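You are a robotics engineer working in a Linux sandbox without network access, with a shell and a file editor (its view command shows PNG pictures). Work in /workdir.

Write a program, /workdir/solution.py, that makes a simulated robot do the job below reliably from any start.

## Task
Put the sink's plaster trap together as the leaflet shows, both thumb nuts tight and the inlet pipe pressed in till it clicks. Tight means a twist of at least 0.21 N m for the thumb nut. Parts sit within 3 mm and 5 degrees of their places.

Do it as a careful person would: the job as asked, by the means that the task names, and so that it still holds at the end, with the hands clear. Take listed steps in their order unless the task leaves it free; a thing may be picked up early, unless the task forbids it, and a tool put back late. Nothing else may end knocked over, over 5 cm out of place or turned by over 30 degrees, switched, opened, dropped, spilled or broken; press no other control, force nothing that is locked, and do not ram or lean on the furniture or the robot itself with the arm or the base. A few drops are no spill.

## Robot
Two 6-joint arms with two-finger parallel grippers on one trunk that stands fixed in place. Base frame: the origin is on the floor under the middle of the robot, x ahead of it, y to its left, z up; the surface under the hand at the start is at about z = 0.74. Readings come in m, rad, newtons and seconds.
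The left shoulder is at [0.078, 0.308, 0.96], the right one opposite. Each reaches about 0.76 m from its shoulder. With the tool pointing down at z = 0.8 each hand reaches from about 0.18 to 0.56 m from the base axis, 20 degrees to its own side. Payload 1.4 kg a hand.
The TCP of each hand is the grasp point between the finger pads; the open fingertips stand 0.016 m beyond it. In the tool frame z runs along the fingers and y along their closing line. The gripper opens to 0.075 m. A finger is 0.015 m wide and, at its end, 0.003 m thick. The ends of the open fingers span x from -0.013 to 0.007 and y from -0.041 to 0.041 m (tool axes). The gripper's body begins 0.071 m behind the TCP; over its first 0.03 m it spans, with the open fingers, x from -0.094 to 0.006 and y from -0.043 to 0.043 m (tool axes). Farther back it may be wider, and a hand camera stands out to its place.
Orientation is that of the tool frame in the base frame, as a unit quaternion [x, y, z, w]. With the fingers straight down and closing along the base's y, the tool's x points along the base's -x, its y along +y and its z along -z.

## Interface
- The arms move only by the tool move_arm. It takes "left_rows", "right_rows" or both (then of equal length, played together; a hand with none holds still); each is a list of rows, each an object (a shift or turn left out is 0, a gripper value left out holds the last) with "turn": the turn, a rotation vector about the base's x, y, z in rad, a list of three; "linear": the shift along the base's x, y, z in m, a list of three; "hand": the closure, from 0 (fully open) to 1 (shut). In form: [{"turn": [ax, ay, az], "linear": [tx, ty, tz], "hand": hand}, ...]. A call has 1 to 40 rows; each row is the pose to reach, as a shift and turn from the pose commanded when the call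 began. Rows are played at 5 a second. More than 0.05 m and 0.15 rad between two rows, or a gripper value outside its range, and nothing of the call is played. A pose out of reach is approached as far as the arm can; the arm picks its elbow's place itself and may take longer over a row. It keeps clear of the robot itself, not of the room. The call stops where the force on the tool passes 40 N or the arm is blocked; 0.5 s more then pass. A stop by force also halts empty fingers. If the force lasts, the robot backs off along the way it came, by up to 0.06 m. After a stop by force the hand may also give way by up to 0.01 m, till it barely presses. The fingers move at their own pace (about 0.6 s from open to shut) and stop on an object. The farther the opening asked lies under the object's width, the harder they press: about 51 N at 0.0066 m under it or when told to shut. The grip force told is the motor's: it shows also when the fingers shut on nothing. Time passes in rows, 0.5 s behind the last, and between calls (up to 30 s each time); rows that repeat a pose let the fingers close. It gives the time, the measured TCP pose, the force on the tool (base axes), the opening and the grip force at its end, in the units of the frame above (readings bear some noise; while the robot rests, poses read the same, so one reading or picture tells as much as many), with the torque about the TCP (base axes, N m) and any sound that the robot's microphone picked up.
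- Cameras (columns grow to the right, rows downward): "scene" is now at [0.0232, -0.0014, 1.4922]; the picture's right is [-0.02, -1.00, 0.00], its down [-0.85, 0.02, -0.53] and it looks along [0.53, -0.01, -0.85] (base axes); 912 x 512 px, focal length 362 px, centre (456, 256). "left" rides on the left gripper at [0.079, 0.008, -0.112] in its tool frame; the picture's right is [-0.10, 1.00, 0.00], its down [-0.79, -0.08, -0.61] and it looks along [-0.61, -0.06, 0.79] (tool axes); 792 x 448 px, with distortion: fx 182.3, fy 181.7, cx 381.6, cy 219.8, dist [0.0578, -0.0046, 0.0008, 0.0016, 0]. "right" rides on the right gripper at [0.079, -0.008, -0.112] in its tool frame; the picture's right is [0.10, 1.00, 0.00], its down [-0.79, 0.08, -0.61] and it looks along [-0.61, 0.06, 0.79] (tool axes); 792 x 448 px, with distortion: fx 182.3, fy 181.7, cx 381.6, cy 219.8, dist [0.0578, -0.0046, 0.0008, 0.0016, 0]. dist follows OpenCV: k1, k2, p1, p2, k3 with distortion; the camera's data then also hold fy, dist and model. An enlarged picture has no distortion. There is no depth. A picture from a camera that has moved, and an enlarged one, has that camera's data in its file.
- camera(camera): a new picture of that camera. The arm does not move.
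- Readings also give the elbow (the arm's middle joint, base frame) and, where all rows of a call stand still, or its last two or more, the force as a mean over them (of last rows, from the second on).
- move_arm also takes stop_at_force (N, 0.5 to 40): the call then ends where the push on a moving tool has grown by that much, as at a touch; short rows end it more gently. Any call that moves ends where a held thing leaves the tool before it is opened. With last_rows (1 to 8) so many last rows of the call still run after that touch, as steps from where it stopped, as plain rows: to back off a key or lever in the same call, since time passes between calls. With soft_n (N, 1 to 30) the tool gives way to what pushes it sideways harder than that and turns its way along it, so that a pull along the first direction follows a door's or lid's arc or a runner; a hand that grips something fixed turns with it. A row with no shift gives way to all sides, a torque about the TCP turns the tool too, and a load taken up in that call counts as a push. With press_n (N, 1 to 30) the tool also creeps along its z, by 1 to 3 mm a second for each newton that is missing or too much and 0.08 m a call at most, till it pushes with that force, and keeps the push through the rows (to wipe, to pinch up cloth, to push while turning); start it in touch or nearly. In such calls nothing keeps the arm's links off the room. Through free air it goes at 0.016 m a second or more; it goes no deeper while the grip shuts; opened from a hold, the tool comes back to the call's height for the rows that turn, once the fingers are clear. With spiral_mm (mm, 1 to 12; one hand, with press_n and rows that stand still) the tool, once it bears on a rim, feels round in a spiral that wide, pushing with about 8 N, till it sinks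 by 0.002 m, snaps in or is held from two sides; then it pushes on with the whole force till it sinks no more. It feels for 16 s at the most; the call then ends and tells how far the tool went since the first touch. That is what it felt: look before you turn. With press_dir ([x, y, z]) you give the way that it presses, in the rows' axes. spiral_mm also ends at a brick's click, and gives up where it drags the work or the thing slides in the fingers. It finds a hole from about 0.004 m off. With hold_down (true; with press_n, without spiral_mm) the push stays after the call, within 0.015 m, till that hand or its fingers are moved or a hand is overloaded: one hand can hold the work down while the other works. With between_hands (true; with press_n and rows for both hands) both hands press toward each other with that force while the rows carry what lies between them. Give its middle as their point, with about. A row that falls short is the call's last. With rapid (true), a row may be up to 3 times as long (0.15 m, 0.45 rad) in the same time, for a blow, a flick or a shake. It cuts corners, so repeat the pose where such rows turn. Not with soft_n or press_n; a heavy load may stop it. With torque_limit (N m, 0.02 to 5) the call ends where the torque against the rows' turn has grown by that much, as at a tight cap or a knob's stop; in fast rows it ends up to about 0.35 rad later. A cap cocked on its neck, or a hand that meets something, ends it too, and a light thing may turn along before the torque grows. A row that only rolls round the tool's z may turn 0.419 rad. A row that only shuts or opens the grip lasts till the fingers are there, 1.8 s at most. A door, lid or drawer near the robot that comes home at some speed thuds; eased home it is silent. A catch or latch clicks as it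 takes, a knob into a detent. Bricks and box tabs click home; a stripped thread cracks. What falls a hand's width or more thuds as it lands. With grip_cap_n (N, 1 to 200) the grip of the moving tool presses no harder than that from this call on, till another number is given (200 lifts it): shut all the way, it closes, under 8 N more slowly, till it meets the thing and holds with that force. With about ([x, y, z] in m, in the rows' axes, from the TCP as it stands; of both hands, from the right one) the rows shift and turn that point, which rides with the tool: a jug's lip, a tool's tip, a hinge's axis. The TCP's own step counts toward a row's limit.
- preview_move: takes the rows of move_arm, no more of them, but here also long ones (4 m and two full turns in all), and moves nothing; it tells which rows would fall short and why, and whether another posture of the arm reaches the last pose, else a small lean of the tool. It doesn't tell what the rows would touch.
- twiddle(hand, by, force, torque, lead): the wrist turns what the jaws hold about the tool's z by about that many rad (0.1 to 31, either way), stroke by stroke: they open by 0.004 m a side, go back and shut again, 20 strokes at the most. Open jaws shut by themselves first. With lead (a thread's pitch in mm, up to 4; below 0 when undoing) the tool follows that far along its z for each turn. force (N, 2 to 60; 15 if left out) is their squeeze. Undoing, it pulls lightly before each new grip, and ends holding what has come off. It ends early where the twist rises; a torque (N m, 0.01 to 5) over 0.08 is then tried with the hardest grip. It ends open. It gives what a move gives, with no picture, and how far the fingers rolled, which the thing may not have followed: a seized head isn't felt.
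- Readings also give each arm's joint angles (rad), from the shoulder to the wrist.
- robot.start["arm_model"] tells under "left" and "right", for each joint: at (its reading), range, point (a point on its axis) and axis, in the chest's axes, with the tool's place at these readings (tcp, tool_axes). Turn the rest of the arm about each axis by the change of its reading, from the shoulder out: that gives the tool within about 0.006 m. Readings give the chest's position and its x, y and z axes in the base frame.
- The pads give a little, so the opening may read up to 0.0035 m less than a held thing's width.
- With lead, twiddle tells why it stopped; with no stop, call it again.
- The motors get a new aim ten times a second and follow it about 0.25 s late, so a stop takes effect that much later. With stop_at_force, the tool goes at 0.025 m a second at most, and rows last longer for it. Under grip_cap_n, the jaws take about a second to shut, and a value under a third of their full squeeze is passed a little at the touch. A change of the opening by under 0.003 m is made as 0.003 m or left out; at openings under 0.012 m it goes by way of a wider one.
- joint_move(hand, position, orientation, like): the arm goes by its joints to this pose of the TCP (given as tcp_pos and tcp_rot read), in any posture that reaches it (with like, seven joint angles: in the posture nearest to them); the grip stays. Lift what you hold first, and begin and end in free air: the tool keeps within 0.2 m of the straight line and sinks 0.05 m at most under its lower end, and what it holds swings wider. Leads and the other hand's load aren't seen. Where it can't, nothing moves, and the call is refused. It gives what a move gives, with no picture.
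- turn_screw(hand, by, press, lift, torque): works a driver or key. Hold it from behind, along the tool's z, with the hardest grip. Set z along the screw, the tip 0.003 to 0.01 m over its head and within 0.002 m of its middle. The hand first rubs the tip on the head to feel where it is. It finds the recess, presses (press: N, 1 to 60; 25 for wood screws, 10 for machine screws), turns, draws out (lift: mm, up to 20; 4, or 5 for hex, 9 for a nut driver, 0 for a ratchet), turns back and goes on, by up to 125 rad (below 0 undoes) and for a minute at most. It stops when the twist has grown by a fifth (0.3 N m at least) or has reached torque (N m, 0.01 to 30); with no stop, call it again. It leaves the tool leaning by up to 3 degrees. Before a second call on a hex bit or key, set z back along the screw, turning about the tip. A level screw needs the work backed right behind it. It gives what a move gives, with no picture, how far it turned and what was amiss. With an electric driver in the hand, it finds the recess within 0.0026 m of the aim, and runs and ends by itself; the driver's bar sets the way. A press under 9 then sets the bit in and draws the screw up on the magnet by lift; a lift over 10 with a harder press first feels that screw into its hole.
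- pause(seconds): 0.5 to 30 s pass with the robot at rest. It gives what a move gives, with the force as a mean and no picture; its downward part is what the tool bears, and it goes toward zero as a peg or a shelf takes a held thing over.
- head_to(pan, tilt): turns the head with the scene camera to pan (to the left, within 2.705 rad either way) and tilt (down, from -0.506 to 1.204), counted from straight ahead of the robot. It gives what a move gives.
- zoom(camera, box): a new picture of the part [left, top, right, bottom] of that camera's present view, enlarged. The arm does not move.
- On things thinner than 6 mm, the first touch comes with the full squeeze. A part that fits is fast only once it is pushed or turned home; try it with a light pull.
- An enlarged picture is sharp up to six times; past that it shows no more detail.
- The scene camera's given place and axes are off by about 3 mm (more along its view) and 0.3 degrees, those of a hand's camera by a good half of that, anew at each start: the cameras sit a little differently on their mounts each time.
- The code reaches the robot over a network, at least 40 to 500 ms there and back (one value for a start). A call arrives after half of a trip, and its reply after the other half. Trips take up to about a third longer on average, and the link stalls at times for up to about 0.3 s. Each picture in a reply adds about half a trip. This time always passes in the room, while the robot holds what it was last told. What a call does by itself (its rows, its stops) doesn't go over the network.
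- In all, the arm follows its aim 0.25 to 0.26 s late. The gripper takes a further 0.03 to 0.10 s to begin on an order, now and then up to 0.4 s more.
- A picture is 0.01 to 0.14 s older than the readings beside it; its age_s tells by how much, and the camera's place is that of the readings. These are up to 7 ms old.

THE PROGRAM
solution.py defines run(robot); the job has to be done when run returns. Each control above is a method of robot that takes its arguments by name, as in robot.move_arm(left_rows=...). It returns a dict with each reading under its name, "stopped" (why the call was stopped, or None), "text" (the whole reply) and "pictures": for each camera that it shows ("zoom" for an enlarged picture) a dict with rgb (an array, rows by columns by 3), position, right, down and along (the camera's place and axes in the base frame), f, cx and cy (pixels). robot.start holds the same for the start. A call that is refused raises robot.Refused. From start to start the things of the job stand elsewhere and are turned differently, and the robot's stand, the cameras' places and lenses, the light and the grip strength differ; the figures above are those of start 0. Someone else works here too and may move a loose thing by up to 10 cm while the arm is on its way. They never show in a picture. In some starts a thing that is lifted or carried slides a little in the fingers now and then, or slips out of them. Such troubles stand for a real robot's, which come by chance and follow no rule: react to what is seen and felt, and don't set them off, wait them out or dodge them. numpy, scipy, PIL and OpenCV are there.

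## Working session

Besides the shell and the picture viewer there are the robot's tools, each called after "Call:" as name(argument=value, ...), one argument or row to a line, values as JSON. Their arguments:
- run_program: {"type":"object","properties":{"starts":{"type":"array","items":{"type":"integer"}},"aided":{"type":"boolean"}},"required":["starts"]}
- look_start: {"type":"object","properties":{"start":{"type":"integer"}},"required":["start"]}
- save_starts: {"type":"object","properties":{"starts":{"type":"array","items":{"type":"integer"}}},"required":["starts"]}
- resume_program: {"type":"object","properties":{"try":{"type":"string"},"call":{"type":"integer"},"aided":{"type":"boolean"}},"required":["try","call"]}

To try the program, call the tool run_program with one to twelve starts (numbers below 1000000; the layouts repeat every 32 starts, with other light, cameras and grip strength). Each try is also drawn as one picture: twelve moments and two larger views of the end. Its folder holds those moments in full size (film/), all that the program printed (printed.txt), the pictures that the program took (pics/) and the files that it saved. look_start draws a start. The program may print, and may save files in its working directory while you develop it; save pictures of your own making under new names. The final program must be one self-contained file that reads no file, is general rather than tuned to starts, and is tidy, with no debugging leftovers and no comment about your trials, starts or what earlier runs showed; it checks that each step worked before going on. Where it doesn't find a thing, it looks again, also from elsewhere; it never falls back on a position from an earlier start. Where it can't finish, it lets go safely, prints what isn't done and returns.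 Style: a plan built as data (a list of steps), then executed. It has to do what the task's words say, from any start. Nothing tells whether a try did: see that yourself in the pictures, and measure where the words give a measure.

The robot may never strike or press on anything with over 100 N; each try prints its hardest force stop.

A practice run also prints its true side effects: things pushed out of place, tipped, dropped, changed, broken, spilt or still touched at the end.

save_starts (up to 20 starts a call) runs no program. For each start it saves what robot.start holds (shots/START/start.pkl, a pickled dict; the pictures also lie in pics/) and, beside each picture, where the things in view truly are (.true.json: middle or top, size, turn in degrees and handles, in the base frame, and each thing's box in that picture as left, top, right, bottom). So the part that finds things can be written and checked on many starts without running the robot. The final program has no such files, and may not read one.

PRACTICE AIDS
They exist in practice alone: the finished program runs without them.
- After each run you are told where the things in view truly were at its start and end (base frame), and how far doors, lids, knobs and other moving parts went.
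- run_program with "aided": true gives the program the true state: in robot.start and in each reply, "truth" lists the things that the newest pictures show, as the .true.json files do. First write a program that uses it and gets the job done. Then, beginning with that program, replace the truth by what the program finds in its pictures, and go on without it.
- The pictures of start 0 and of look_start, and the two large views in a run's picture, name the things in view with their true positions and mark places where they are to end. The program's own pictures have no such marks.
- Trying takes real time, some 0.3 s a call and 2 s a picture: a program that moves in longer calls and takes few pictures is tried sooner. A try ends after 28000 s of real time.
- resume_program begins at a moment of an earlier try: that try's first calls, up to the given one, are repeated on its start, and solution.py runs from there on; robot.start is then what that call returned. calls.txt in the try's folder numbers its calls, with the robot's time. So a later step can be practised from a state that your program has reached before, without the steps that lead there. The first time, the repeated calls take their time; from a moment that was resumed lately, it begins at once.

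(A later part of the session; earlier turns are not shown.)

```bash
cd /workdir; cat src/e_arm.py src/f_world.py
```

```text
# ---------------------------------------------------------------- arms

FULL_OPENING = 0.075
STIFFNESS = np.array([80.0, 80.0, 80.0, 10.0, 10.0, 10.0])
FRICTION = np.array([0.18, 0.75, 0.55, 0.3, 0.28, 0.33]) * DEG
SHAKE = np.array([0.5, 1.5, -1.2, 0.8, 0.6, 0.7]) * DEG
PLAY = np.full(6, 0.2 * DEG)
STRETCHED = 55 * DEG
PARK = np.array([-0.9, -0.2, 1.75, 1.42, np.pi / 2, 0.0])


def tucked(q):
    """The parking posture, turned to where the arm points at q."""
    return np.r_[q[0], PARK[1:]]


class Arm:
    """One arm. Joint angles are true ones: the readings plus the offsets that the cameras found."""

    def __init__(self, world, side):
        self.world, self.side, self.belief = world, side, world.belief
        self.belief.forget(side + " base", spread((13, 11, 4), (0.02, 0.02, 0.3)))
        self.belief.forget(side + " joints", np.array([0.8, 1, 1.3, 2.8, 2.5, 2.5]) * DEG)
        self.belief.forget(side + " play", PLAY)
        self.belief.forget(side + " camera", spread((1.7, 1.7, 3), 0.25))
        self.read_joints = np.zeros(6)
        self.read(world.robot.start)
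        self.lead = np.stack([np.zeros(6), FRICTION], 1)
        self.lead_covariance = np.tile(np.diag([0.35, 0.04]) * DEG ** 2, (6, 1, 1))
        self.resume()
        self.held = None

    def read(self, reply):
        self.reported = pose(reply[self.side + "_tcp_pos"],
                             Rotation.from_quat(reply[self.side + "_tcp_rot"]).as_rotvec())
        self.opening, self.posture = reply[self.side + "_grip_width"], list(reply[self.side + "_joint angles"])
        joints = inverse(self.side, self.reported)[0]
        moved = np.linalg.norm(joints - self.read_joints)
        if moved > 0.006:
            self.belief.forget(self.side + " play", PLAY, 0.9 * np.exp(-moved / 0.5))
        self.read_joints = joints

    def offsets(self):
        return self.belief[self.side + " joints"] + self.belief[self.side + " play"]

    def joints(self):
        return self.read_joints + self.offsets()

    def base(self):
        return twist(self.belief[self.side + " base"])

    def links(self, q):
        return self.base() @ links(self.side, q)

    def pose(self):
        return self.links(self.joints())[3]

    def target(self):
        """The tool's pose that was last aimed at."""
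        return self.links(self.aim + self.offsets())[3]

    def roll(self):
        """The last joint's angle in degrees, clockwise as seen from behind the tool."""
        return self.joints()[5] / DEG * (1 if self.side == "right" else -1)

    def blocks(self):
        return [f"{self.side} {block}" for block in ("base", "joints", "play")]

    def reach(self, T):
        """Joint angles for tool poses, the reach to spare and the room left to the joints' ends.
        An arm that falls short of its readings does so the more, the straighter it is."""
        q, spare = inverse(self.side, inv(self.base()) @ T)
        read, short = q - self.offsets(), max(-self.base()[0, 3], 0) * (q[..., 2] < STRETCHED)
        return q, spare - short / 2, np.minimum(read - JOINT_MIN, JOINT_MAX - read).min(-1)

    def solve(self, T):
        q, spare, room = self.reach(T)
        if spare < 1 * MM or room < 0.01:
            raise Trouble(f"the {self.side} arm does not reach the place")
        return q

    def resume(self):
        """Go on from where the arm is, at the start or after the robot has changed its own command."""
        self.commanded, self.aim, self.adrift = self.reported, self.read_joints, True
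        self.heading, self.trim = np.zeros(6), np.zeros(6)

    def anchor(self):
        """Rows count from the robot's command, which is only roughly known while the arm is adrift.
        In free air, a move by the joints sets it anew."""
        if self.adrift:
            with suppress(self.world.robot.Refused):
                self.adrift = bool(self.world.call(
                    "joint_move", hand=self.side, position=self.commanded[:3, 3].tolist(), like=self.posture,
                    orientation=Rotation.from_matrix(self.commanded[:3, :3]).as_quat().tolist())["stopped"])

    def play(self, poses, opening=None, **options):
        """Send poses, as the robot reads them, in as many rows and calls as they need."""
        rows = [self.commanded]
        for T in poses:
            last = rows[-1]
            count = int(max(np.divide(gap(last, T), (0.045, 0.14)))) + 1
            rows += [between(last, T, (k + 1) / count) for k in range(count)]
        hand = {} if opening is None else {"hand": float(np.clip(1 - opening / FULL_OPENING, 0, 1))}
        for first in range(1, len(rows), 40):
            batch, start = rows[first:first + 40], self.commanded
            turns = Rotation.from_matrix(np.array(batch)[:, :3, :3] @ start[:3, :3].T).as_rotvec()
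            reply = self.world.call("move_arm", **options, **{self.side + "_rows": [
                {"linear": (T - start)[:3, 3].tolist(), "turn": turn.tolist(), **hand}
                for T, turn in zip(batch, turns)]})
            self.commanded = batch[-1]
            if "out of reach" in reply["text"]:
                reply["stopped"] = reply["stopped"] or "out of reach"
            if reply["stopped"]:
                self.resume()
                break
        return reply

    def grip(self, opening, **options):
        return self.play([self.commanded], opening, **options)

    def command(self, aim, heading):
        q = aim + self.lead[:, 0] * (not self.adrift) + self.lead[:, 1] * heading + self.trim
        return forward(self.side, np.clip(q, JOINT_MIN + 0.015, JOINT_MAX - 0.015))

    def error(self):
        return (self.target() - self.pose())[:3, 3]

    def behind(self):
        return inverse(self.side, self.commanded)[0] - self.read_joints

    def learn_lead(self, joints):
        """Correct the sag and the friction of some joints from how far they stayed behind."""
        behind = self.behind()
        for j in np.flatnonzero(joints):
            h = np.array([1, self.heading[j]])
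            P = self.lead_covariance[j] + np.diag([0.08, 0.04]) ** 2 * DEG ** 2
            gain = P @ h / (h @ P @ h + (0.2 * DEG) ** 2)
            self.lead[j] += gain * np.clip(behind[j] - h @ self.lead[j], -DEG, DEG)
            self.lead_covariance[j] = P - np.outer(gain, h @ P)
        self.lead[:, 0] = np.clip(self.lead[:, 0], -2.5 * DEG, 2.5 * DEG)
        self.lead[:, 1] = np.clip(self.lead[:, 1], 0.4 * FRICTION, 2 * FRICTION)

    def follow(self, path, free=True, strains=0.0, **options):
        """Pass through joint angles, one a row, leading each joint by what friction holds it back."""
        poses, before, path = [], self.read_joints, np.array(path) - self.offsets()
        for aim, strained in zip(path, path + strains):
            self.heading = np.clip(self.heading + (aim - self.aim) / (0.15 * DEG), -1, 1)
            self.aim = aim
            poses.append(self.command(strained, self.heading))
        reply = self.play(poses, **options)
        if free:
            if reply["stopped"] or np.linalg.norm(self.error()) > 0.03:
                raise Trouble(f"the {self.side} arm has stopped short of its aim")
            if self.aim[2] > STRETCHED and not self.adrift:
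                self.learn_lead((np.abs(self.heading) == 1) & (np.abs(self.aim - before) > DEG))
        return reply

    def go(self, waypoints, **options):
        """Move through joint angles, easing into each of them."""
        path, self.trim = [self.aim + self.offsets()], np.zeros(6)
        for q in waypoints:
            start = path[-1]
            travel = np.divide(gap(forward(self.side, start), forward(self.side, q)), (0.04, 0.13))
            path += [start + (q - start) * share for share in eased(max(*travel, np.abs(q - start).max() / 0.13))]
        return self.follow(path[1:], **options)

    def slide(self, T, pace=0.015, **options):
        """Move the tool in a straight line to T, by at most pace a row. A stretched arm is slow to arrive."""
        start = self.target()
        shares = np.r_[eased(max(np.divide(gap(start, T), (pace, 5 * pace)))), np.ones(4 * (self.aim[2] < STRETCHED))]
        return self.follow([self.solve(between(start, T, share)) for share in shares], **options)

    def strain(self, q, point, force):
        """How far the joints give when the tool pushes on a point with a force."""
        T, moved = self.links(q)[3], self.links(q + 1e-6 * np.eye(6))[3]
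        return (apply(moved @ inv(T), point) - point) @ force / 1e-6 / STIFFNESS

    def bear(self, poses, forces, point, aside=0.0):
        """Pass through poses while bearing down on a point with the given forces, and pushing it aside."""
        path = [self.solve(T) for T in poses]
        return self.follow(path, False, np.array([self.strain(q, point, aside - Z * force) for q, force
                                                  in zip(path, np.broadcast_to(forces, len(path)))]))

    def shake(self, poses, strength, dying=10):
        """Pass through poses with the joints shaken to and fro, so that friction cannot hold them off.
        The shaking dies down over some rows at the last pose."""
        rows = []
        for k, share in enumerate(np.r_[np.ones(len(poses)), np.linspace(0.9, 0, dying)]):
            self.aim = self.solve(poses[min(k, len(poses) - 1)]) - self.offsets()
            rows.append(self.command(self.aim + SHAKE * strength * share * (-1) ** k, 0))
        self.heading = np.zeros(6)
        return self.play(rows)

    def settle(self, T, tolerance):
        """Slide to a pose and, if friction or sag keep the tool off it, shake it there, making up for what
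        it has missed by. A stretched arm swings when it is shaken, so it comes down anew instead."""
        self.slide(T, free=False)
        for attempt in range(5):
            if np.linalg.norm(self.error()) < tolerance + attempt * 0.4 * MM:
                break
            miss = np.clip(self.aim - self.read_joints, -DEG, DEG)
            if self.aim[2] < STRETCHED:
                self.trim += 0.7 * miss
                self.slide(shifted(T, Z * 0.015), free=False)
                self.slide(T, free=False)
            else:
                self.trim += 0.5 * miss * (attempt > 0)
                self.shake([T] * 2, 1, 10 + 4 * attempt)

    def roll_torque(self, reply):
        """The torque against a clockwise roll: the mean of its reading and of what the last joint's lag tells."""
        lag = abs(self.behind()[5] - self.lead[5, 0]) - FRICTION[5]
        return (reply[self.side + "_torque"][2] + STIFFNESS[5] * lag) / 2


def eased(steps):
    """Shares of a move that begins and ends slowly, and is no faster than one of so many even steps."""
    share = np.linspace(0, 1, int(1.5 * steps) + 3)[1:]
    return share ** 2 * (3 - 2 * share)
# ---------------------------------------------------------------- the room

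WORK_AREA = ((0.17, -0.45), (0.85, 0.45))
MIDDLE = on_table(0.45, 0)
GONE, SEEN, FOUND, SURE = 0.15, 0.25, 0.33, 0.55


def turned(rest, step, upto=360):
    return [spin(Z, angle * DEG) @ rest for angle in np.arange(0, upto, step)]


def lying(shape, tilt):
    """The pose of a shape that lies over the table's origin, with its z tilted that far towards x."""
    T = spin(Y, tilt)
    T = shifted(T, -apply(T, shape.middle) * (1, 1, 0))
    return shifted(T, -Z * apply(T, shape.cloud(MM * 2))[:, 2].min())


def loose(shift, turn, tilt=0):
    """Deviations of a thing on the table that may be off by so many mm and degrees."""
    return spread((shift, shift, 0.2 + tilt), (0.1 + tilt, 0.1 + tilt, turn))


def gripped(shift, turn, give=1.0):
    """Deviations of a thing between the pads, which leave it free in their plane and give a little."""
    return spread((shift, 0.5 * give, shift), (give, turn, give))


class World:
    """The robot, and all that its cameras have told about itself and the things before it.

    Places are those that the scene camera sees, once it has been levelled on the table.
    """

    def __init__(self, robot):
        self.robot, self.belief = robot, Belief()
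        self.belief.forget("scene camera", spread((0, 0, 6), (0.35, 0.35, 0)))
        self.arms = {side: Arm(self, side) for side in SIDES}
        self.lenses = {name: {**picture, "rgb": None, "size": np.array(picture["rgb"].shape[1::-1])}
                       for name, picture in robot.start["pictures"].items()}
        self.mounts = {name: View(name, picture).reported for name, picture in robot.start["pictures"].items()}
        for side, arm in self.arms.items():
            self.mounts[side] = inv(arm.reported) @ self.mounts[side]
        self.parts, self.sounds = [], []
        self.table, self.clutter = None, np.zeros((0, 3))

        upright = np.eye(4)
        self.tank = self.add("tank", tank_shape(), turned(upright, 5))
        self.lid = self.add("lid", lid_shape(), turned(upright, 5))
        self.weirs = [self.add(colour + " weir", weir_shape(colour), turned(pose(Z * RACK_FLOOR * MM), 6, 180), 2.5 * DEG)
                      for colour in SLOTS]
        self.basket = self.add("basket", basket_shape(), [upright] + turned(lying(basket_shape(), 87 * DEG), 12))
        self.nuts = [self.add(name, nut_shape(), [upright]) for name in ("first nut", "second nut")]
        self.pipe = self.add("pipe", pipe_shape(), [upright, lying(pipe_shape(), np.pi)]
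                             + turned(lying(pipe_shape(), 83 * DEG), 12))
        self.loose_parts = list(self.parts)
        self.rack = self.add("rack", rack_shape(), [])
        self.leaflet = self.add("leaflet", leaflet_shape(), [])

    def add(self, name, shape, rests, sway=0.0):
        self.parts.append(Part(self.belief, name, shape, np.array(rests), sway))
        return self.parts[-1]

    def known(self, but=()):
        return [part for part in self.parts if part.known() and part not in but]

    def call(self, name, **arguments):
        reply = getattr(self.robot, name)(**arguments)
        self.sounds += re.findall("[a-z]+", str(reply.get("heard") or ""))
        if "t" in reply:
            for arm in self.arms.values():
                arm.read(reply)
        return reply

    # ---- pictures

    def camera_pose(self, camera, reported):
        error = twist(self.belief[camera + " camera"])
        if camera in self.arms:
            arm = self.arms[camera]
            return arm.pose() @ inv(arm.reported) @ reported @ error
        return MIDDLE @ error @ inv(MIDDLE) @ reported

    def turn_head(self, pan, tilt):
        self.call("head_to", pan=pan, tilt=tilt)
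        self.mounts["scene"] = self.wide_view().reported

    def wide_view(self):
        return View("scene", self.call("camera", camera="scene")["pictures"]["scene"])

    def picture(self, camera, points, margin=0.012):
        """An enlarged picture of the points and a margin round them, taken at rest."""
        lens, mount = self.lenses[camera], self.mounts[camera]
        expected = self.arms[camera].reported @ mount if camera in self.arms else mount
        p = apply(inv(self.camera_pose(camera, expected)), points)
        rays = np.clip(p[:, :2] / np.maximum(p[:, 2:], 0.03), -2, 2)
        rays *= 1 + lens.get("dist", [0])[0] * (rays ** 2).sum(1, keepdims=True)
        pixels = np.clip(rays * lens["f"] + (lens["cx"], lens["cy"]), 0, lens["size"])
        extent = np.ptp(pixels, axis=0) + 2 * margin * lens["f"] / max(p[:, 2].mean(), 0.05)
        half = lens["size"] / 2 * np.clip((extent / lens["size"]).max(), 1 / 6, 0.8)
        middle = np.clip((pixels.min(0) + pixels.max(0)) / 2, half, lens["size"] - half)
        box = np.r_[middle - half, middle + half].round(1).tolist()
        view = View(camera, self.call("zoom", camera=camera, box=box)["pictures"]["zoom"])
        if gap(view.reported, expected)[0] > 3.5 * MM:
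            self.call("pause", seconds=3)
            view = View(camera, self.call("zoom", camera=camera, box=box)["pictures"]["zoom"])
        return view

    def hider(self, view, but=()):
        """A test of which points, given in the camera's frame, lie behind known things or the arms."""
        solids = [(part.shape, part.pose()) for part in self.known(but)]
        for side, arm in self.arms.items():
            *frames, tool = arm.links(arm.joints())
            solids.append((hand_shape(round(arm.opening / MM), side != view.camera), tool))
            solids += [] if side == view.camera else zip(LINK_SHAPES, frames)
        camera = self.camera_pose(view.camera, view.reported)
        solids = [(shape, inv(T) @ camera) for shape, T in solids]
        return lambda points: np.any([shape.hides(apply(T, points), T[:3, 3]) for shape, T in solids], 0)

    def prediction(self, view, part):
        """The part's pose before the camera as a function of the belief, and the blocks it depends on."""
        names = [view.camera + " camera"] + part.blocks()
        names += self.arms[view.camera].blocks() if view.camera in self.arms else []
        return lambda: inv(self.camera_pose(view.camera, view.reported)) @ part.pose(), list(dict.fromkeys(names))

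    def fit(self, view, part):
        predict, names = self.prediction(view, part)
        covariance = 1.5 * self.belief.uncertainty(predict, names) + np.diag(spread(0.3, 0.15) ** 2)
        hidden = self.hider(view, [part])
        fit = fit_edges(view, part.shape, predict(), covariance, hidden)
        if fit and part in self.weirs and part.parent is None and other_weir(view, part.shape, fit.C, hidden):
            fit.support = 0.0
        return fit

    def excuses(self, part):
        """Ways in which a part may have moved unseen: what has moved and how far, the support below which
        that is tried, and by how much it has to better it."""
        root = part.root()
        if part.parent in self.arms.values():
            return [(part, gripped(4, 6), 0.5, 0.06), (part, gripped(10, 15), FOUND, 0.15)]
        if root in self.loose_parts and part in (root, self.face(root)):
            return [(root, loose(5, 4), 0.5, 0.06), (root, loose(12, 10), FOUND, 0.21), (root, loose(8, 6, 7), 0.4, 0.21)]
        return []

    def best_fit(self, view, part):
        """Fit a part where it is thought to be and, if that is not borne out well, with more freedom."""
        fit, before = self.fit(view, part), self.belief.covariance
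        if fit is None or fit.shown < (0.06 if fit.support > 0.45 else 0.2):
            return None
        kept = before
        for moved, deviations, enough, gain in self.excuses(part):
            if fit.support < enough:
                self.belief.covariance = before.copy()
                moved.loosen(deviations)
                wider = self.fit(view, part)
                if wider and wider.shown > 0.2 and wider.support > max(SEEN, fit.support) + gain:
                    fit, kept = wider, self.belief.covariance
        self.belief.covariance = kept
        return fit

    def measure(self, view, part):
        """Learn from the part's edges in a picture. True if it shows, False if not, None if its place is hidden."""
        fit = self.best_fit(view, part)
        if fit and fit.support > SEEN:
            self.belief.learn(*self.prediction(view, part), fit)
        return fit and bool(fit.support > SEEN)

    def look(self, camera, parts, margin=0.012):
        """Measure parts in one picture of them; tells of each whether it shows."""
        view = self.picture(camera, np.vstack([apply(part.pose(), part.shape.cloud(0.02)) for part in parts]), margin)
        return [self.measure(view, part) for part in parts]

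    def best_of(self, view, part, poses, deviations, parent, pivot=None, favour=0.0):
        """Put a part at the one of some poses that a picture bears out best, and return the fit there."""
        def fit_at(T):
            part.put(T, deviations, parent, pivot)
            fit = self.fit(view, part)
            return fit if fit and fit.shown > 0.1 else None

        supports = [fit.support if fit else SEEN for fit in map(fit_at, poses)]
        return fit_at(poses[np.argmax(np.add(supports, favour))])

    def find_in_hand(self, arm):
        """Look for a held part that may have swung far round between the pads."""
        part, swings = arm.held, np.arange(-90, 91, 15) * DEG
        view, before = self.picture(arm.side, surface(part, coarse=True), 0.04), part.pose()
        poses = arm.pose() @ pose(PAD) @ spin(Y, swings) @ pose(-PAD) @ part.relative()
        fit = self.best_of(view, part, poses, gripped(4, 8), arm, PAD)
        if fit and fit.support > FOUND:
            self.belief.learn(*self.prediction(view, part), fit)
        else:
            part.put(before, gripped(6, 10), arm, PAD)

    def shows_in_tank(self, view, weir, fit):
        """Whether a weir, as fitted, covers what shows of its colour through the tank's mouth."""
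        (colour,), camera = weir.shape.marks, self.camera_pose(view.camera, view.reported)
        mouth = apply(inv(camera) @ self.tank.pose(), np.array(list(product(range(-93, 94), range(-50, 51), [RIM]))) * MM)
        pixels = view.pixels(np.eye(4), mouth)[None].astype(np.float32)
        coloured = mouth[cv2.remap(view.colours()[COLOURS.index(colour)], pixels, None, cv2.INTER_LINEAR)[0] > 0.7]
        covered = weir_shape(colour, margin=2).hides(apply(inv(fit.C), 2 * coloured), inv(fit.C)[:3, 3])
        return covered.sum() > max(0.85 * len(coloured), 50)

    # ---- finding things

    def overview(self):
        (near, right), (far, left) = WORK_AREA
        return self.picture("scene", np.array(list(product((near, far), (right, left), (TABLE,)))))

    def explained(self, view, part, T):
        """Whether known things stand where the part would be at T, or would hide it."""
        marks = apply(inv(self.camera_pose(view.camera, view.reported)) @ T, np.vstack(list(part.shape.marks.values())))
        foot = apply(T, part.shape.middle) * (1, 1, 0) + Z * (TABLE + MM)
        others = [(other.shape, inv(other.pose())) for other in self.known([self.rack] * (part in self.weirs))]
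        return self.hider(view)(marks).mean() > 0.85 or any(
            shape.hides(apply(back, [foot]), apply(back, foot + Z))[0] for shape, back in others)

    def face(self, part):
        """What shows of a part: of the closed tank, that is the lid."""
        return self.lid if self.lid.parent is part else part

    def adopt(self, view, part, T, fit):
        """Take a part to be where a fit has shown it."""
        up = (self.camera_pose(view.camera, view.reported) @ fit.C)[2, :3]
        part.put(T, loose(30, 20, 15 * (np.linalg.norm(up - T[2, :3]) > 3 * (DEG + part.sway))))
        self.belief.learn(*self.prediction(view, self.face(part)), fit)

    def find(self, search, part):
        """Try the likeliest poses in close pictures and keep the best, if any bears out. It counts against
        a fit that it floats off the table, or that the part was missed there before."""
        part.lose()
        face, best, best_merit = self.face(part), None, -np.inf
        offset = np.eye(4) if face is part else face.relative()
        candidates = [(score, T) for score, T in search.candidates(face.shape, part.rests @ offset, 40)
                      if not self.explained(search.view, face, T)][:8]
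        for score, T in candidates:
            if (best_merit > FOUND and score < 0.7 * candidates[0][0]) or (best_merit > SURE and part.shape.symmetry > 1):
                break
            part.put(T @ inv(offset), loose(search.cell / MM, 4))
            view = self.picture(search.view.camera, apply(T, face.shape.cloud(0.02)), 0.02)
            fit = self.best_fit(view, face)
            if fit and fit.shown > 0.25 and fit.support > FOUND:
                floats = abs(apply(self.camera_pose(view.camera, view.reported) @ fit.C - T, face.shape.middle)[2])
                merit = fit.support - 12 * max(floats - 3 * MM, 0) - 0.1 * face.misses()
                if merit > best_merit:
                    best, best_merit = (view, part.pose(), fit), merit
        part.lose()
        if best:
            self.adopt(best[0], part, *best[1:])

    def search(self, view, region=WORK_AREA, cell=3 * MM):
        return Search(view, self.camera_pose(view.camera, view.reported), region, cell)

    def find_fixtures(self, wide_view):
        """The rack is where the weirs stand in it, and the leaflet stands behind the tank."""
        weirs = [weir for weir in self.weirs if weir.known()]
        T = on_table(*np.mean([weir.middle() for weir in weirs], 0)[:2], yaw_of(weirs[0].pose()))
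        self.rack.put(T, loose(3, 1))
        view = self.picture("scene", apply(T, self.rack.shape.cloud(0.02)), 0.05)
        fit = self.fit(view, self.rack)
        if fit and fit.support > SEEN:
            self.adopt(view, self.rack, T, fit)
        behind = apply(self.tank.pose(), Y * 0.16)[:2]
        self.leaflet.rests = np.array([spin(Z, yaw_of(self.tank.pose()) + turn * DEG) @ spin(X, -LEAFLET_LEAN)
                                       for turn in range(-27, 28, 3)])
        self.find(self.search(wide_view, (behind - 0.135, behind + 0.135), 6 * MM), self.leaflet)

    def stays(self, view, part):
        """Whether a part is about where it was. If the wide picture leaves a doubt, a close one measures it."""
        fit, middle = self.fit(view, part), part.shape.middle
        if fit and fit.support > 0.45:
            if np.linalg.norm(apply(fit.C - self.prediction(view, part)[0](), middle)) < 2 * MM:
                return True
        return self.look(view.camera, [part], 0.03) != [False]

    def locate(self, view, parts):
        """Check loose parts in a picture, and search it for those that are not where they were."""
        missing = [part for part in parts
                   if not part.known() or self.face(part).misses() or not self.stays(view, self.face(part))]
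        for part in missing:
            part.lose()
        search = missing and self.search(view)
        for part in missing:
            self.find(search, part)

    def find_table(self, view):
        """The table top: a rectangle square to the rack, grown from round the parts till it meets an edge."""
        frame = on_table(0, 0, yaw_of(self.rack.pose()))
        feet = apply(inv(frame), np.vstack([apply(part.pose(), part.shape.cloud(0.02)) for part in self.known()]))
        feet = feet[feet[:, 2] < 0.02, :2]
        bounds = np.array([feet.min(0), feet.max(0)])
        image, C = view.balanced(), inv(self.camera_pose(view.camera, view.reported)) @ frame
        grown = bounds.copy()
        for end, axis in product((0, 1), repeat=2):
            out = bounds[end, axis] + np.arange(-0.014, 0.3, 0.002) * (2 * end - 1)
            points = np.zeros((len(out), 120, 3))
            points[..., axis], points[..., 1 - axis] = out[:, None], np.linspace(*bounds[:, 1 - axis], 120)
            pixels = view.pixels(C, points).astype(np.float32)
            colours = cv2.remap(image, pixels, None, cv2.INTER_LINEAR, borderMode=cv2.BORDER_REPLICATE)
            step = np.percentile(np.abs(colours[3:] - colours[:-3]).max(2), 40, axis=1)
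            unseen = view.shows(pixels[3:]).mean(1) < 0.5
            grown[end, axis] = out[np.append((step > 0.03) | unseen, True).argmax()]
        self.table = frame, grown

    def on_top(self, points, margin=0.0):
        frame, (low, high) = self.table
        p = apply(inv(frame), points)[..., :2]
        return ((p > low + margin) & (p < high - margin)).all(-1)

    def find_clutter(self, view):
        """Spots of the table on which the picture shows something that is not a known part."""
        grid = np.stack(np.meshgrid(*(np.arange(low, high, 4 * MM) for low, high in zip(*WORK_AREA)),
                                    TABLE, indexing="ij"), -1)[:, :, 0]
        image = view.balanced()
        odd = (np.ptp(image, axis=2) > 0.2) | (image.max(2) < 0.2) | (view.slopes()[0] > 0.93)
        C = inv(self.camera_pose(view.camera, view.reported))
        odd = cv2.remap(cv2.blur(odd.astype(np.float32), (4, 4)), view.pixels(C, grid).astype(np.float32),
                        None, cv2.INTER_LINEAR) > 0.5
        odd &= self.on_top(grid, 0.012)
        near = ndimage.binary_dilation(odd, iterations=3)
        known = np.zeros_like(odd)
        known[near] = self.hider(view)(apply(C, grid[near]))
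        self.clutter = grid[ndimage.binary_opening(odd & ~ndimage.binary_dilation(known, iterations=3), np.ones((2, 2)))]

    def take_stock(self):
        """With the arms out of the way, bring the places of all loose things up to date."""
        view = self.overview()
        self.locate(view, [part for part in self.loose_parts if part.parent is None])
        self.find_clutter(view)
```

```bash
cd /workdir; sed -n 95,271p src/b_shapes.py; cat dev/hooks.py dev/head.py; cat dev/tilt.py dev/creep.py
```

```text
            A, B, C = ray ** 2 @ flat, (ray * p) @ flat, p ** 2 @ flat
            root = np.sqrt(np.maximum(B * B - A * (C - (radius - 0.1 * MM) ** 2), 0))
            enter = np.maximum(np.maximum(np.minimum(a, b), (-B - root) / A), 0)
            leave = np.minimum(np.minimum(np.maximum(a, b), (-B + root) / A), far)
            widest = np.maximum(A * enter ** 2 + 2 * B * enter, A * leave ** 2 + 2 * B * leave) + C
            hidden |= (leave - enter > 0.3 * MM) & (widest > (bore + 0.1 * MM) ** 2)
        return hidden

    def cloud(self, step):
        """Points all over the surface of the solids."""
        if step not in self.clouds:
            def spread(a, b):
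                return np.linspace(a, b, int(np.ceil(abs(b - a) / step)) + 1)
            points = []
            for low, high in self.boxes:
                grid = np.array(list(product(*map(spread, low, high))))
                points.append(grid[((grid == low) | (grid == high)).any(1)])
            for foot, axis, length, radius, bore in self.tubes:
                for r in spread(bore, radius):
                    angle = np.linspace(0, 2 * np.pi, max(8, int(2 * np.pi * r / step)), endpoint=False)
                    for h in spread(0, length):
                        ring = np.stack([h + 0 * angle, r * np.cos(angle), r * np.sin(angle)], 1)
                        points.append(foot + np.roll(ring, axis, 1))
            self.clouds[step] = np.vstack(points)
        return self.clouds[step]


def ring_of(radius, z, count=8, x=0):
    return [(x + radius * np.cos(a), radius * np.sin(a), z)
            for a in np.arange(count) * 2 * np.pi / count]


SLOTS = {"blue": -28, "yellow": 13, "green": 54}
WEIR_HEIGHTS = {"blue": 76, "yellow": 66, "green": 56}
RACK_SLOTS = (-40, 0, 40)
FLOOR, RIM, STUD_TOP, STUD_Y, INLET_X, RACK_FLOOR = 4, 84, 104, 64, -62, 6
LID_THICKNESS, COLLAR_TOP, NUT_HEIGHT = 4, 20, 16


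def tank_shape():
    """Origin under the middle of the body, x towards the outlet."""
    s = Shape(5, (0, 0, 60))
    s.wire((-96.7, 96.7), (-51.7, 51.7), (0.3, 83.6))
    s.wire((-93.1, 93.1), (-48.1, 48.1), (FLOOR, 83.6))
    s.box((-96.7, 96.7), (-51.7, 51.7), (0.3, FLOOR), edges=False)
    for side in (-1, 1):
        s.box((side * 93.1, side * 96.7), (-51.7, 51.7), (0.3, 83.6), edges=False)
        s.box((-96.7, 96.7), (side * 48.1, side * 51.7), (0.3, 83.6), edges=False)
        s.box((-13.6, 13.6), (side * 51.7, side * 75.5), (72.5, 83.5))
        s.tube((0, side * STUD_Y, 83.5), 2, STUD_TOP - 83.5, 2.3, rims=(1,))
        for slot, face in product(SLOTS.values(), (-1, 1)):
            s.box((slot + 3 * face, slot + 7.1 * face), (side * 42.2, side * 48.1), (FLOOR, 76.3))
    s.tube((INLET_X, 0, FLOOR), 2, 9.4, 25.1, 21.5, rims=(1,), mouths=(1,))
    s.tube((96.7, 0, 52), 0, 12.2, 19.8)
    s.tube((108.9, 0, 52), 0, 15, 16, 12.6, mouths=(1,))
    s.outline((-48, -51.7, 25), (48, -51.7, 25), (48, -51.7, 45), (-48, -51.7, 45))
    s.mark("dark", product((-75, -45, -10, 30, 75), (-28, 0, 28), (RIM,)))
    return s


def weir_shape(colour, margin=0):
    """Origin under the middle, x across the plate."""
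    height = WEIR_HEIGHTS[colour]
    s = Shape(3, (0, 0, height / 2), 2)
    s.box((-2.5 - margin, 2.5 + margin), (-47 - margin, 47 + margin), (-margin, height + margin))
    s.mark(colour, product((0,), (-40, -20, 0, 20, 40), (height - 1, height - 10, height - 25)))
    return s


def rack_shape():
    s = Shape(4, (0, 0, 10), 2)
    for x in ((-56, -43.1), (-36.9, -3.1), (3.1, 36.9), (43.1, 56)):
        s.box(x, (-35.5, 35.5), (0, 21))
    return s


def basket_shape():
    s = Shape(2.5, (0, 0, 38), ROUND)
    s.tube((0, 0, 0), 2, 63, 21, rims=(0,))
    s.tube((0, 0, 63), 2, 13, 24, 18, mouths=(1,))
    s.mark("red", ring_of(21, 75, 12))
    return s


def lid_shape():
    """Origin under the middle, with the axes of the tank that it closes."""
    s = Shape(4, (0, 0, 8))
    s.box((-97, 97), (-52, 52), (0, LID_THICKNESS))
    for side in (-1, 1):
        s.box((-14, 14), (side * 52, side * 76), (0, LID_THICKNESS))
        s.circle((0, side * STUD_Y, LID_THICKNESS), 2, 3.8)
    s.box((-23, 43), (-6.2, 6.2), (LID_THICKNESS, 25.7))
    s.tube((INLET_X, 0, LID_THICKNESS), 2, COLLAR_TOP - LID_THICKNESS, 20.4, 16.5, mouths=(0, 1))
    s.mark("dark", [(x, 0, 16) for x in (-15, 0, 15, 35)] + ring_of(18.5, 14, 4, INLET_X)
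           + list(product((-8, 8), (-66, 66), (LID_THICKNESS,))))
    s.mark("pale", product((-80, -35, 35, 80), (-40, 40), (LID_THICKNESS,)))
    return s


def nut_shape():
    s = Shape(1.5, (0, 0, NUT_HEIGHT / 2), ROUND)
    s.tube((0, 0, 0), 2, 4, 8, 3.3, rims=())
    s.tube((0, 0, 4), 2, NUT_HEIGHT - 4, 14, 3.3, mouths=(1,))
    s.mark("dark", ring_of(8, 4) + [(0, 0, 0)])
    return s


def pipe_shape():
    """Origin in the middle of the narrow end, z towards the wide end."""
    s = Shape(2.5, (0, 0, 29), ROUND)
    s.tube((0, 0, 0), 2, 40, 16, 13.4, rims=(0,), mouths=(0,))
    s.tube((0, 0, 40), 2, 18, 21, 16, mouths=(1,))
    s.mark("pale", ring_of(8, 22, 4) + ring_of(8, 34, 4))
    return s


LEAFLET_LEAN = 29 * DEG


def leaflet_shape():
    """Origin in the middle of the lower edge, x along it, z up the leaning board."""
    s = Shape(12, (0, 0, 150))
    s.box((-210, 210), (0, 45), (0, 304), edges=False)
    s.outline((-210, 0, 0), (210, 0, 0), (210, 0, 304), (-210, 0, 304))
    s.outline((-201, 0, 7), (201, 0, 7), (201, 0, 273), (-201, 0, 273))
    s.line((-201, 0, 140), (201, 0, 140))
    s.line((0, 0, 7), (0, 0, 273))
    s.mark("pale", product((-190, -110, -90, -10, 10, 90, 110, 190), (0,), (16, 148)))
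    return s


FINGER_STATIONS = ((16, -10, 5, 3), (6, -14, 7, 4), (-8, -26, 7, 8), (-25, -44, 7, 15),
                   (-42, -64, 7, 22), (-60, -92, 7, 28))


@cache
def hand_shape(opening, with_camera):
    """The gripper at an opening in mm, as blocks in the tool frame."""
    s, half = Shape(), opening / 2
    for side in (-1, 1):
        for (z1, *_), (z0, back, front, thick) in zip(FINGER_STATIONS, FINGER_STATIONS[1:]):
            s.box((back, front), (side * (half - 0.5), side * (half + thick)), (z0, z1 + 1), False)
    s.box((-94, 10), (-half - 30, half + 30), (-75, -58), False)
    s.box((-94, 10), (-45, 45), (-101, -75), False)
    s.box((-78, -10), (-34, 34), (-275, -101), False)
    if with_camera:
        s.box((-10, 75), (-14, 14), (-136, -116), False)
        s.box((62, 101), (-24, 24), (-146, -110), False)
    return s


def link_shape(x, z):
    s = Shape()
    s.box(x, (-36, 36), z, False)
    return s


LINK_SHAPES = (link_shape((-36, 36), (0, 300)), link_shape((-90, 30), (-30, 260)),
               link_shape((-36, 36), (-30, 100)))


@cache
def finger_points(opening):
    """Points on the fingers at an opening in mm, close enough to feel out narrow gaps."""
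    stations = np.array(FINGER_STATIONS, float)[::-1]
    points = []
    for z in (16, 10, 3, -5, -14, -24, -35, -47):
        back, front, thick = (np.interp(z, stations[:, 0], column) for column in stations.T[1:])
        for x in np.linspace(back, front, int((front - back) / 8) + 2):
            points += [(x, side * (opening / 2 + out), z) for side in (-1, 1) for out in (0, thick)]
    return np.array(points) * MM


@cache
def palm_points(opening):
    points = hand_shape(opening, True).cloud(22 * MM)
    return points[points[:, 2] < -55 * MM]
"""Development logging and overlays, patched onto trap.py."""
import sys,time,pickle,os,numpy as np,cv2,trap
from trap import *
from PIL import Image
np.set_printoptions(precision=1,suppress=True,linewidth=170)
KEEP={'dir':None,'depth':0}
def short(T): return '(%.1f %.1f %.1f y%.1f t%.1f)'%(*(T[:3,3]*1000),yaw_of(T)/DEG,tilt_of(T)/DEG)
def say(*a): print('  '*KEEP['depth']+' '.join(map(str,a)))
def overlay(view,items,path):
    im=np.clip(view.rgb,0,255).astype(np.uint8).copy()
    for pixels,col in items:
        for u in pixels:
            if abs(u).max()<3000: cv2.circle(im,(int(u[0]*16),int(u[1]*16)),14,col,-1,cv2.LINE_AA,4)
    Image.fromarray(im).save(path,quality=88)
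def show(h,tank):
    if h is None: return 'NONE'
    t=h.part.pose()@h.grasp.take;g=(h.goal if h.step is None else tank.pose()@h.goal);gt=g@h.grasp.hold
    return '%s %s take%s q%s spare %.0f -> %s %s q%s spare %.0f'%(h.arm.side,h.part.name+(' skew %d'%h.grasp.skew if h.grasp.skew else ''),short(t@spin(Y,np.pi)),h.arm.reach(t)[0]/DEG//1,h.arm.reach(t)[1]*1000,'seat' if h.step else 'spot',short(g),h.arm.reach(gt)[0]/DEG//1,h.arm.reach(gt)[1]*1000)
def wrap(cls,name,before=None,after=None):
    if not hasattr(cls,name): return
    f=getattr(cls,name)
    def g(self,*a,**k):
        if before: say(before(self,*a,**k));KEEP['depth']+=1
        try: r=f(self,*a,**k)
        except Trouble as e:
            if not getattr(e,'told',0): say('TROUBLE',name,e);e.told=1
            raise
        finally: KEEP['depth']-=bool(before)
        if after:
            m=after(self,r,*a,**k)
            if m: say(m)
        return r
    setattr(cls,name,g)
def armstate(a,r,what):
    n=getattr(a.world.robot,'n',0);s='%s #%d %s at %s err %s'%(what,n,a.side[0],a.pose()[:3,3]*1000,(a.pose()-a.target())[:3,3]*1000)
    if r: s+=' F %s w %.1f'%(np.array(r[a.side+'_wrist_force']),a.opening*1000)+(' STOP '+r['stopped'] if r['stopped'] else '')
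    if r and r.get('heard'): s+=' sound '+str(r['heard'])
    w=a.world
    if a.held and a.held is not w.tank and w.tank.local is not None and a.held.local is not None:
        T=inv(w.tank.pose())@a.held.pose()
        if np.abs(T[:2,3]).max()<.1: s+=' in tank '+short(T)
    return s
def install(save=None):
    KEEP['dir']=save
    fit0=World.fit;pic0=World.picture
    def picture(self,*a,**k):
        v=pic0(self,*a,**k);v.n=getattr(self.robot,'n',0);v.items=[];return v
    def fit(self,view,part):
        pred=self.prediction(view,part)[0]();f=fit0(self,view,part)
        if f is None: say('. #%d %s %s: none'%(getattr(view,'n',0),view.camera,part.name));return f
        if KEEP['dir'] and hasattr(view,'n'):
            solids=[c.cell_contents for c in self.hider(view,[part]).__closure__][0]
            names={id(p.shape):p.name for p in self.parts}
            pickle.dump(dict(n=view.n,part=part.name,camera=view.camera,pred=pred,C=f.C,support=f.support,cov=1.5*self.belief.uncertainty(*self.prediction(view,part))+np.diag(spread(.3,.15)**2),cam=self.camera_pose(view.camera,view.reported),solids=[(names.get(id(sh)) or (sh.boxes,sh.tubes),T) for sh,T in solids]),open(KEEP['dir']+'/fits.pkl','ab'))
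        m=part.shape.middle;d=(apply(f.C,m)-apply(pred,m))@self.camera_pose(view.camera,view.reported)[:3,:3].T
        say('. #%d %s %s: sup %.2f shown %.2f d %s r %.1f'%(getattr(view,'n',0),view.camera,part.name,f.support,f.shown,d*1000,part.shape.turn_between(pred,f.C)/DEG))
        if KEEP['dir'] and hasattr(view,'items'):
            view.items=[i for i in view.items if i[2] is not part]+[(edge_model(view,part.shape,f.C,self.hider(view,[part]))[0],(255,0,255) if f.support>SEEN else (255,0,0),part)]
            overlay(view,[i[:2] for i in view.items],'%s/o%04d.jpg'%(KEEP['dir'],view.n))
        return f
    World.fit=fit;World.picture=picture
    for name in('go','slide','shake','grip','bear'): wrap(Arm,name,after=lambda s,r,*a,name=name,**k:armstate(s,r,name))
    if not hasattr(trap,'Fitter'): return
    for name in('take','work_loose','lift','seat','set_down','drag','release','survey','enter','lower','stroke','screw','press','withdraw','hunt','inspect'): wrap(Fitter,name,before=lambda s,*a,name=name,**k:name.upper())
    wrap(Fitter,'make',before=lambda s,h:'HOP '+show(h,s.tank))
    wrap(Arm,'anchor',after=lambda s,r:armstate(s,None,'anchor')+' behind %s lead %s'%(s.behind()/DEG,s.lead[:,0]/DEG))
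    wrap(Arm,'roll_torque',after=lambda s,r,reply:'> %.0f:%.2f'%(s.roll(),r))
    wrap(Fitter,'inspect',after=lambda s,r,step:'off %s %s %s'%(step.part.name,step.part.parent is s.tank and round(s.height(step)/MM,1),step.done))
    wrap(Fitter,'survey',after=lambda s,r,a:'offsets %s base %s'%(a.offsets()/DEG,a.belief[a.side+' base']/spread(1,1)))
    wrap(World,'take_stock',before=lambda s,*a:'STOCK',after=lambda s,r,*a:'known '+' '.join(p.name+short(p.pose()) for p in s.known())+' clutter %d'%len(s.clutter))
def checkpoint(f,extra=None):
    r=f.world.robot;f.world.robot=None;pickle.dump((f,extra),open('ck_%d.pkl'%r.n,'wb'));f.world.robot=r;say('CHECKPOINT',r.n)
def restore(run,n,robot):
    f,extra=pickle.load(open('/workdir/runs/%s/ck_%d.pkl'%(run,n),'rb'));f.world.robot=robot;robot.n=n;f.planner=Planner(f.world)
    if not hasattr(f,'unsurveyed'): f.unsurveyed=[]
    f.hops=f.troubles=0
    class Stub: start=pickle.load(open('/workdir/shots/0/start.pkl','rb'))
    for p,q in zip(f.world.parts,World(Stub).parts): p.shape,p.rests,p.sway=q.shape,(q.rests if len(q.rests) else p.rests),q.sway
    return f,extra
def fits(run,folder=None):
    """The dumped fits of a run, each with its view() and hidden()."""
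    import rec
    class Stub: start=pickle.load(open('/workdir/shots/0/start.pkl','rb'))
    shapes={p.name:p.shape for p in World(Stub).parts};L=rec.load('/workdir/runs/'+run)
    first=len(open('/workdir/runs/'+run+'/calls.txt').readlines())-(len(L)-1);out=[];f=open((folder or '/workdir/runs/'+run+'/ov')+'/fits.pkl','rb')
    while True:
        try: d=pickle.load(f)
        except EOFError: return out
        def solid(x):
            if isinstance(x,str): return shapes[x]
            s=Shape();s.boxes,s.tubes=x;return s
        d['shape']=shapes[d['part']]
        d['view']=lambda d=d:View(d['camera'],list(rec.filled(L[d['n']-first][2])['pictures'].values())[0])
        d['hidden']=lambda points,d=d:np.any([solid(x).hides(apply(T,points),T[:3,3]) for x,T in d['solids']],0)
        out.append(d)
def truth(w,*names):
    r=w.call('camera',camera='scene');T=r.get('truth') or [];T=T if isinstance(T,list) else T.get('things',[])
    tank=[t for t in T if t['name']=='trap tank']
    if not tank: return say('truth: no tank')
    B=on_table(*tank[0]['centre'][:2],tank[0]['yaw']*DEG)@pose((-.0135,0,0))
    say('TRUTH tank',tank[0]['centre'],tank[0]['yaw'],tank[0]['tilt'],'|',' '.join('%s %s y%s t%s'%(t['name'],apply(inv(B),t['centre'])*1000,t['yaw'],t['tilt']) for t in T if any(n in t['name'] for n in names) and np.abs(apply(inv(B),t['centre'])[:2]).max()<.1))
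def harness(robot,resume=None,skip=(),checks=True,upto=9,most=5000):
    """Runs the real job with logging; resume=(run,n) goes on from a checkpoint."""
    import rec,traceback
    out=sys.stdout;sys.stdout=open('log.txt','w',buffering=1);os.mkdir('ov');install('ov');robot=rec.Recorder(robot)
    stock=World.take_stock;box={}
    def take_stock(w):
        if checks and not box.pop('fresh',0): checkpoint(box['f'],box['steps'])
        stock(w)
    World.take_stock=take_stock
    try:
        if resume:
            f,steps=restore(*resume,robot);box['fresh']=1;new=assembly(f.world)
            if isinstance(steps,list):
                old={x.name:x for x in steps};steps=[s for s in new if s.name in old]
                for s in steps: s.done=getattr(old[s.name],'done',False)
            else: steps=[s for s in new if s.part.parent is not f.tank]
        else: f=Fitter(robot);steps=assembly(f.world);f.begin()
        steps[:]=[s for s in steps if s.part.name not in skip];box.update(f=f,steps=steps)
        advance=Fitter.advance
        def limited(self,steps):
            if steps[0].number>upto or robot.n>most: steps.clear()
            else: say('AT #%d'%robot.n,time.strftime('%H:%M:%S'),'cpu %.0f'%time.process_time());advance(self,steps)
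        Fitter.advance=limited
        f.carry_out(steps);print('FINAL #%d'%robot.n)
    except Exception: traceback.print_exc(limit=-3,file=sys.stdout)
import os;os.environ['OMP_NUM_THREADS']='1'
import sys; sys.path.insert(0,'/workdir/dev')
from trap import *
import rec,hooks,time,traceback
"""tilt.py RUN..: per nut: true tank tilt, turn and shift during the strokes, and creep afterwards"""
import sys,glob,re,rec,numpy as np
for d in sorted(sum([glob.glob('/workdir/runs/%s*'%r) for r in sys.argv[1:]],[])):
    try: L=rec.load(d);log=open(d+'/log.txt').read().split('\n')
    except Exception as e: continue
    first=len(open(d+'/calls.txt').readlines())-(len(L)-1);tank={}
    for k,(n,kw,r) in enumerate(L):
        T=r.get('truth') or [];T=T if isinstance(T,list) else T.get('things',[])
        for t in T:
            if t['name']=='trap tank': tank[k+first]=(np.array(t['centre'])*1000,t['yaw'],t['tilt'])
    if not tank: continue
    spans=[];n=0;cur=None
    for l in log:
        m=re.search(r'#(\d+)',l)
        if m: n=int(m.group(1))
        s=l.strip()
        if s.startswith('HOP'): hop=s.split()[1][0]
        if s=='SCREW': cur=[n,None,[],hop];spans.append(cur)
        if cur and s.startswith('>'): cur[2].append(float(s.split(':')[1]))
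        if cur and (s.startswith('go #') or s.startswith('TROUBLE')): cur[1]=n;cur=None
    out=[]
    for a,b,tw,hop in spans:
        b=b or n;v=[tank[k] for k in range(a,b+1) if k in tank];after=[tank[k] for k in range(b,b+13) if k in tank]
        if not v: continue
        out.append('%s#%d tilt %d turn %d shift %d creep %d tw %s'%(hop,a,max(x[2] for x in v),(v[-1][1]-v[0][1]+180)%360-180,np.linalg.norm(v[-1][0]-v[0][0]),np.linalg.norm(after[-1][0]-after[0][0]) if after else -1,' '.join('%.2f'%x for x in tw[-2:])))
    if out: print(d.split('/')[-1].replace('_start','_'),' | '.join(out))
"""creep.py RUN..: first nut: total true turn on the tank, last twists, creep speed afterwards"""
import sys,glob,re,rec,numpy as np
for d in sorted(sum([glob.glob('/workdir/runs/%s*'%r) for r in sys.argv[1:]],[])):
    try: L=rec.load(d);log=open(d+'/log.txt').read().split('\n')
    except Exception as e: continue
    first=len(open(d+'/calls.txt').readlines())-(len(L)-1);S={}
    for k,(n,kw,r) in enumerate(L):
        T=r.get('truth') or [];T=T if isinstance(T,list) else T.get('things',[])
        if 't' in r and T: S[k+first]=(r,T,kw)
    spans=[];n=0;cur=None;touch=[]
    for l in log:
        m=re.search(r'#(\d+)',l)
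        if m: n=int(m.group(1))
        s=l.strip()
        if s=='SCREW': cur=[n,None,[]];spans.append(cur)
        if cur and s.startswith('>'): cur[2].append((n,float(s.split(':')[1])))
        if cur and (s.startswith('go #') or s.startswith('TROUBLE')): cur[1]=n;cur=None
        if s=='ENTER' or 'tank take' in s: touch.append(n)
    if not spans or not S: continue
    a,b,tw=spans[0];end=min([t for t in touch if t>b]+[10000])+1
    get=lambda k,name:[t for t in S[k][1] if t['name']==name] if k in S else []
    v=[(S[k][0]['t'],np.array(get(k,'trap tank')[0]['centre'])*1000) for k in range(b,min(end,b+20)) if get(k,'trap tank')]
    out=[];prev=None;total=0
    for n,x in tw:
        if n not in S: continue
        r,T,kw=S[n];side='left' if 'left_rows' in kw else 'right'
        tank=get(n,'trap tank') or get(n,'trap lid');nuts=sorted(get(n,'thumb nut'),key=lambda t:np.linalg.norm(np.subtract(t['centre'],r[side+'_tcp_pos'])))
        if not tank or not nuts: continue
        ang=nuts[0]['yaw']-tank[0]['yaw'];total+=0 if prev is None else (prev-ang+90)%360-90;prev=ang;out.append((total,x))
    if len(v)<2: continue
    print(d.split('/')[-1].replace('_start','_'),'creep %.0f mm in %.0f s'%(np.linalg.norm(v[-1][1]-v[0][1]),v[-1][0]-v[0][0]),'turn',total,' '.join('%d:%.2f'%(t-total,x) for t,x in out[-10:]))
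```

```bash
cd /workdir/dev; python3 tilt.py 046; python3 creep.py 046
```

```text
046_320 r#199 tilt 1 turn -7 shift 23 creep 18 tw 0.35 0.43 | r#372 tilt 0 turn 4 shift 8 creep 0 tw 0.38 0.48
046_321 r#191 tilt 0 turn -11 shift 6 creep 0 tw 0.51 0.57 | r#360 tilt 0 turn -2 shift 13 creep 0 tw 0.30 0.58
046_323 r#211 tilt 0 turn 1 shift 9 creep 173 tw 0.39 0.41 | r#391 tilt 1 turn 2 shift 14 creep 201 tw 0.38 0.47
046_324 r#183 tilt 0 turn -8 shift 15 creep 7 tw 0.37 0.37 | r#359 tilt 0 turn 0 shift 3 creep 0 tw 0.45 0.47
046_325 r#182 tilt 0 turn -5 shift 12 creep 0 tw 0.49 0.50 | r#351 tilt 0 turn -13 shift 7 creep 0 tw 0.55 0.55
046_327 l#230 tilt 21 turn -63 shift 61 creep 0 tw 0.11 0.10 | l#422 tilt 10 turn -96 shift 751 creep 0 tw 0.01 0.64
046_328 l#218 tilt 0 turn -4 shift 7 creep 0 tw 0.39 0.51 | l#405 tilt 1 turn 3 shift 8 creep 0 tw 0.48 0.59
046_329 r#186 tilt 0 turn -20 shift 20 creep 0 tw 0.48 0.61 | r#367 tilt 0 turn -11 shift 8 creep 0 tw 0.55 0.64
046_330 r#181 tilt 0 turn 1 shift 16 creep 17 tw 0.34 0.47 | r#355 tilt 72 turn 0 shift 0 creep 0 tw 
046_331 r#258 tilt 0 turn -8 shift 2 creep 1 tw 0.38 0.41 | r#429 tilt 0 turn 1 shift 15 creep 0 tw 0.43 0.52
046_332 r#196 tilt 0 turn -2 shift 4 creep 0 tw 0.42 0.46 | r#365 tilt 0 turn 0 shift 2 creep 0 tw 0.44 0.56
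046_333 r#187 tilt 0 turn -5 shift 16 creep 4 tw 0.40 0.39 | r#362 tilt 0 turn -3 shift 4 creep 0 tw 0.52 0.56
046_320 creep 11 mm in 11 s turn 2039.0 -127:0.02 -98:0.08 -68:0.13 -39:0.25 -33:0.23 -26:0.30 -20:0.34 -13:0.40 -7:0.35 0:0.43
046_321 creep 0 mm in 11 s turn 1955.0 -205:0.13 -177:0.11 -147:0.08 -117:0.10 -87:0.10 -57:0.09 -27:0.17 -8:0.36 -4:0.51 0:0.57
046_324 creep 4 mm in 12 s turn 1968.0 -213:0.05 -184:0.09 -154:0.11 -124:0.10 -94:0.10 -63:0.05 -34:0.14 -13:0.26 -7:0.37 0:0.37
046_325 creep 0 mm in 14 s turn 1952.0 -212:0.05 -181:0.04 -151:0.05 -121:0.07 -91:0.07 -60:0.01 -31:0.10 -7:0.48 -3:0.49 0:0.50
046_327 creep 0 mm in 19 s turn 1973.0 -6:0.29 -3:0.28 -1:0.26 0:0.47 -2:0.32 -2:0.30 -2:0.24 -2:0.17 -1:0.11 0:0.10
046_328 creep 0 mm in 43 s turn 1950.0 -196:0.10 -166:0.09 -135:0.08 -106:0.06 -75:0.04 -45:0.06 -17:0.26 -11:0.30 -5:0.39 0:0.51
046_329 creep 0 mm in 44 s turn 1954.0 -198:0.03 -167:0.03 -138:0.05 -108:0.05 -78:0.07 -47:0.04 -19:0.18 -9:0.42 -5:0.48 0:0.61
046_330 creep 12 mm in 15 s turn 1983.0 -152:0.07 -122:0.07 -92:0.06 -62:0.12 -34:0.24 -27:0.26 -20:0.33 -13:0.39 -6:0.34 0:0.47
046_331 creep 1 mm in 16 s turn 1974.0 -167:0.08 -137:0.08 -107:0.07 -77:0.15 -47:0.14 -26:0.28 -20:0.27 -13:0.32 -6:0.38 0:0.41
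046_332 creep 0 mm in 13 s turn 1948.0 -216:0.04 -188:0.10 -158:0.08 -128:0.09 -98:0.08 -68:0.06 -38:0.09 -10:0.29 -5:0.42 0:0.46
046_333 creep 4 mm in 13 s turn 1977.0 -151:0.08 -120:0.06 -90:0.06 -60:0.03 -33:0.19 -27:0.24 -20:0.33 -12:0.32 -5:0.40 0:0.39
```

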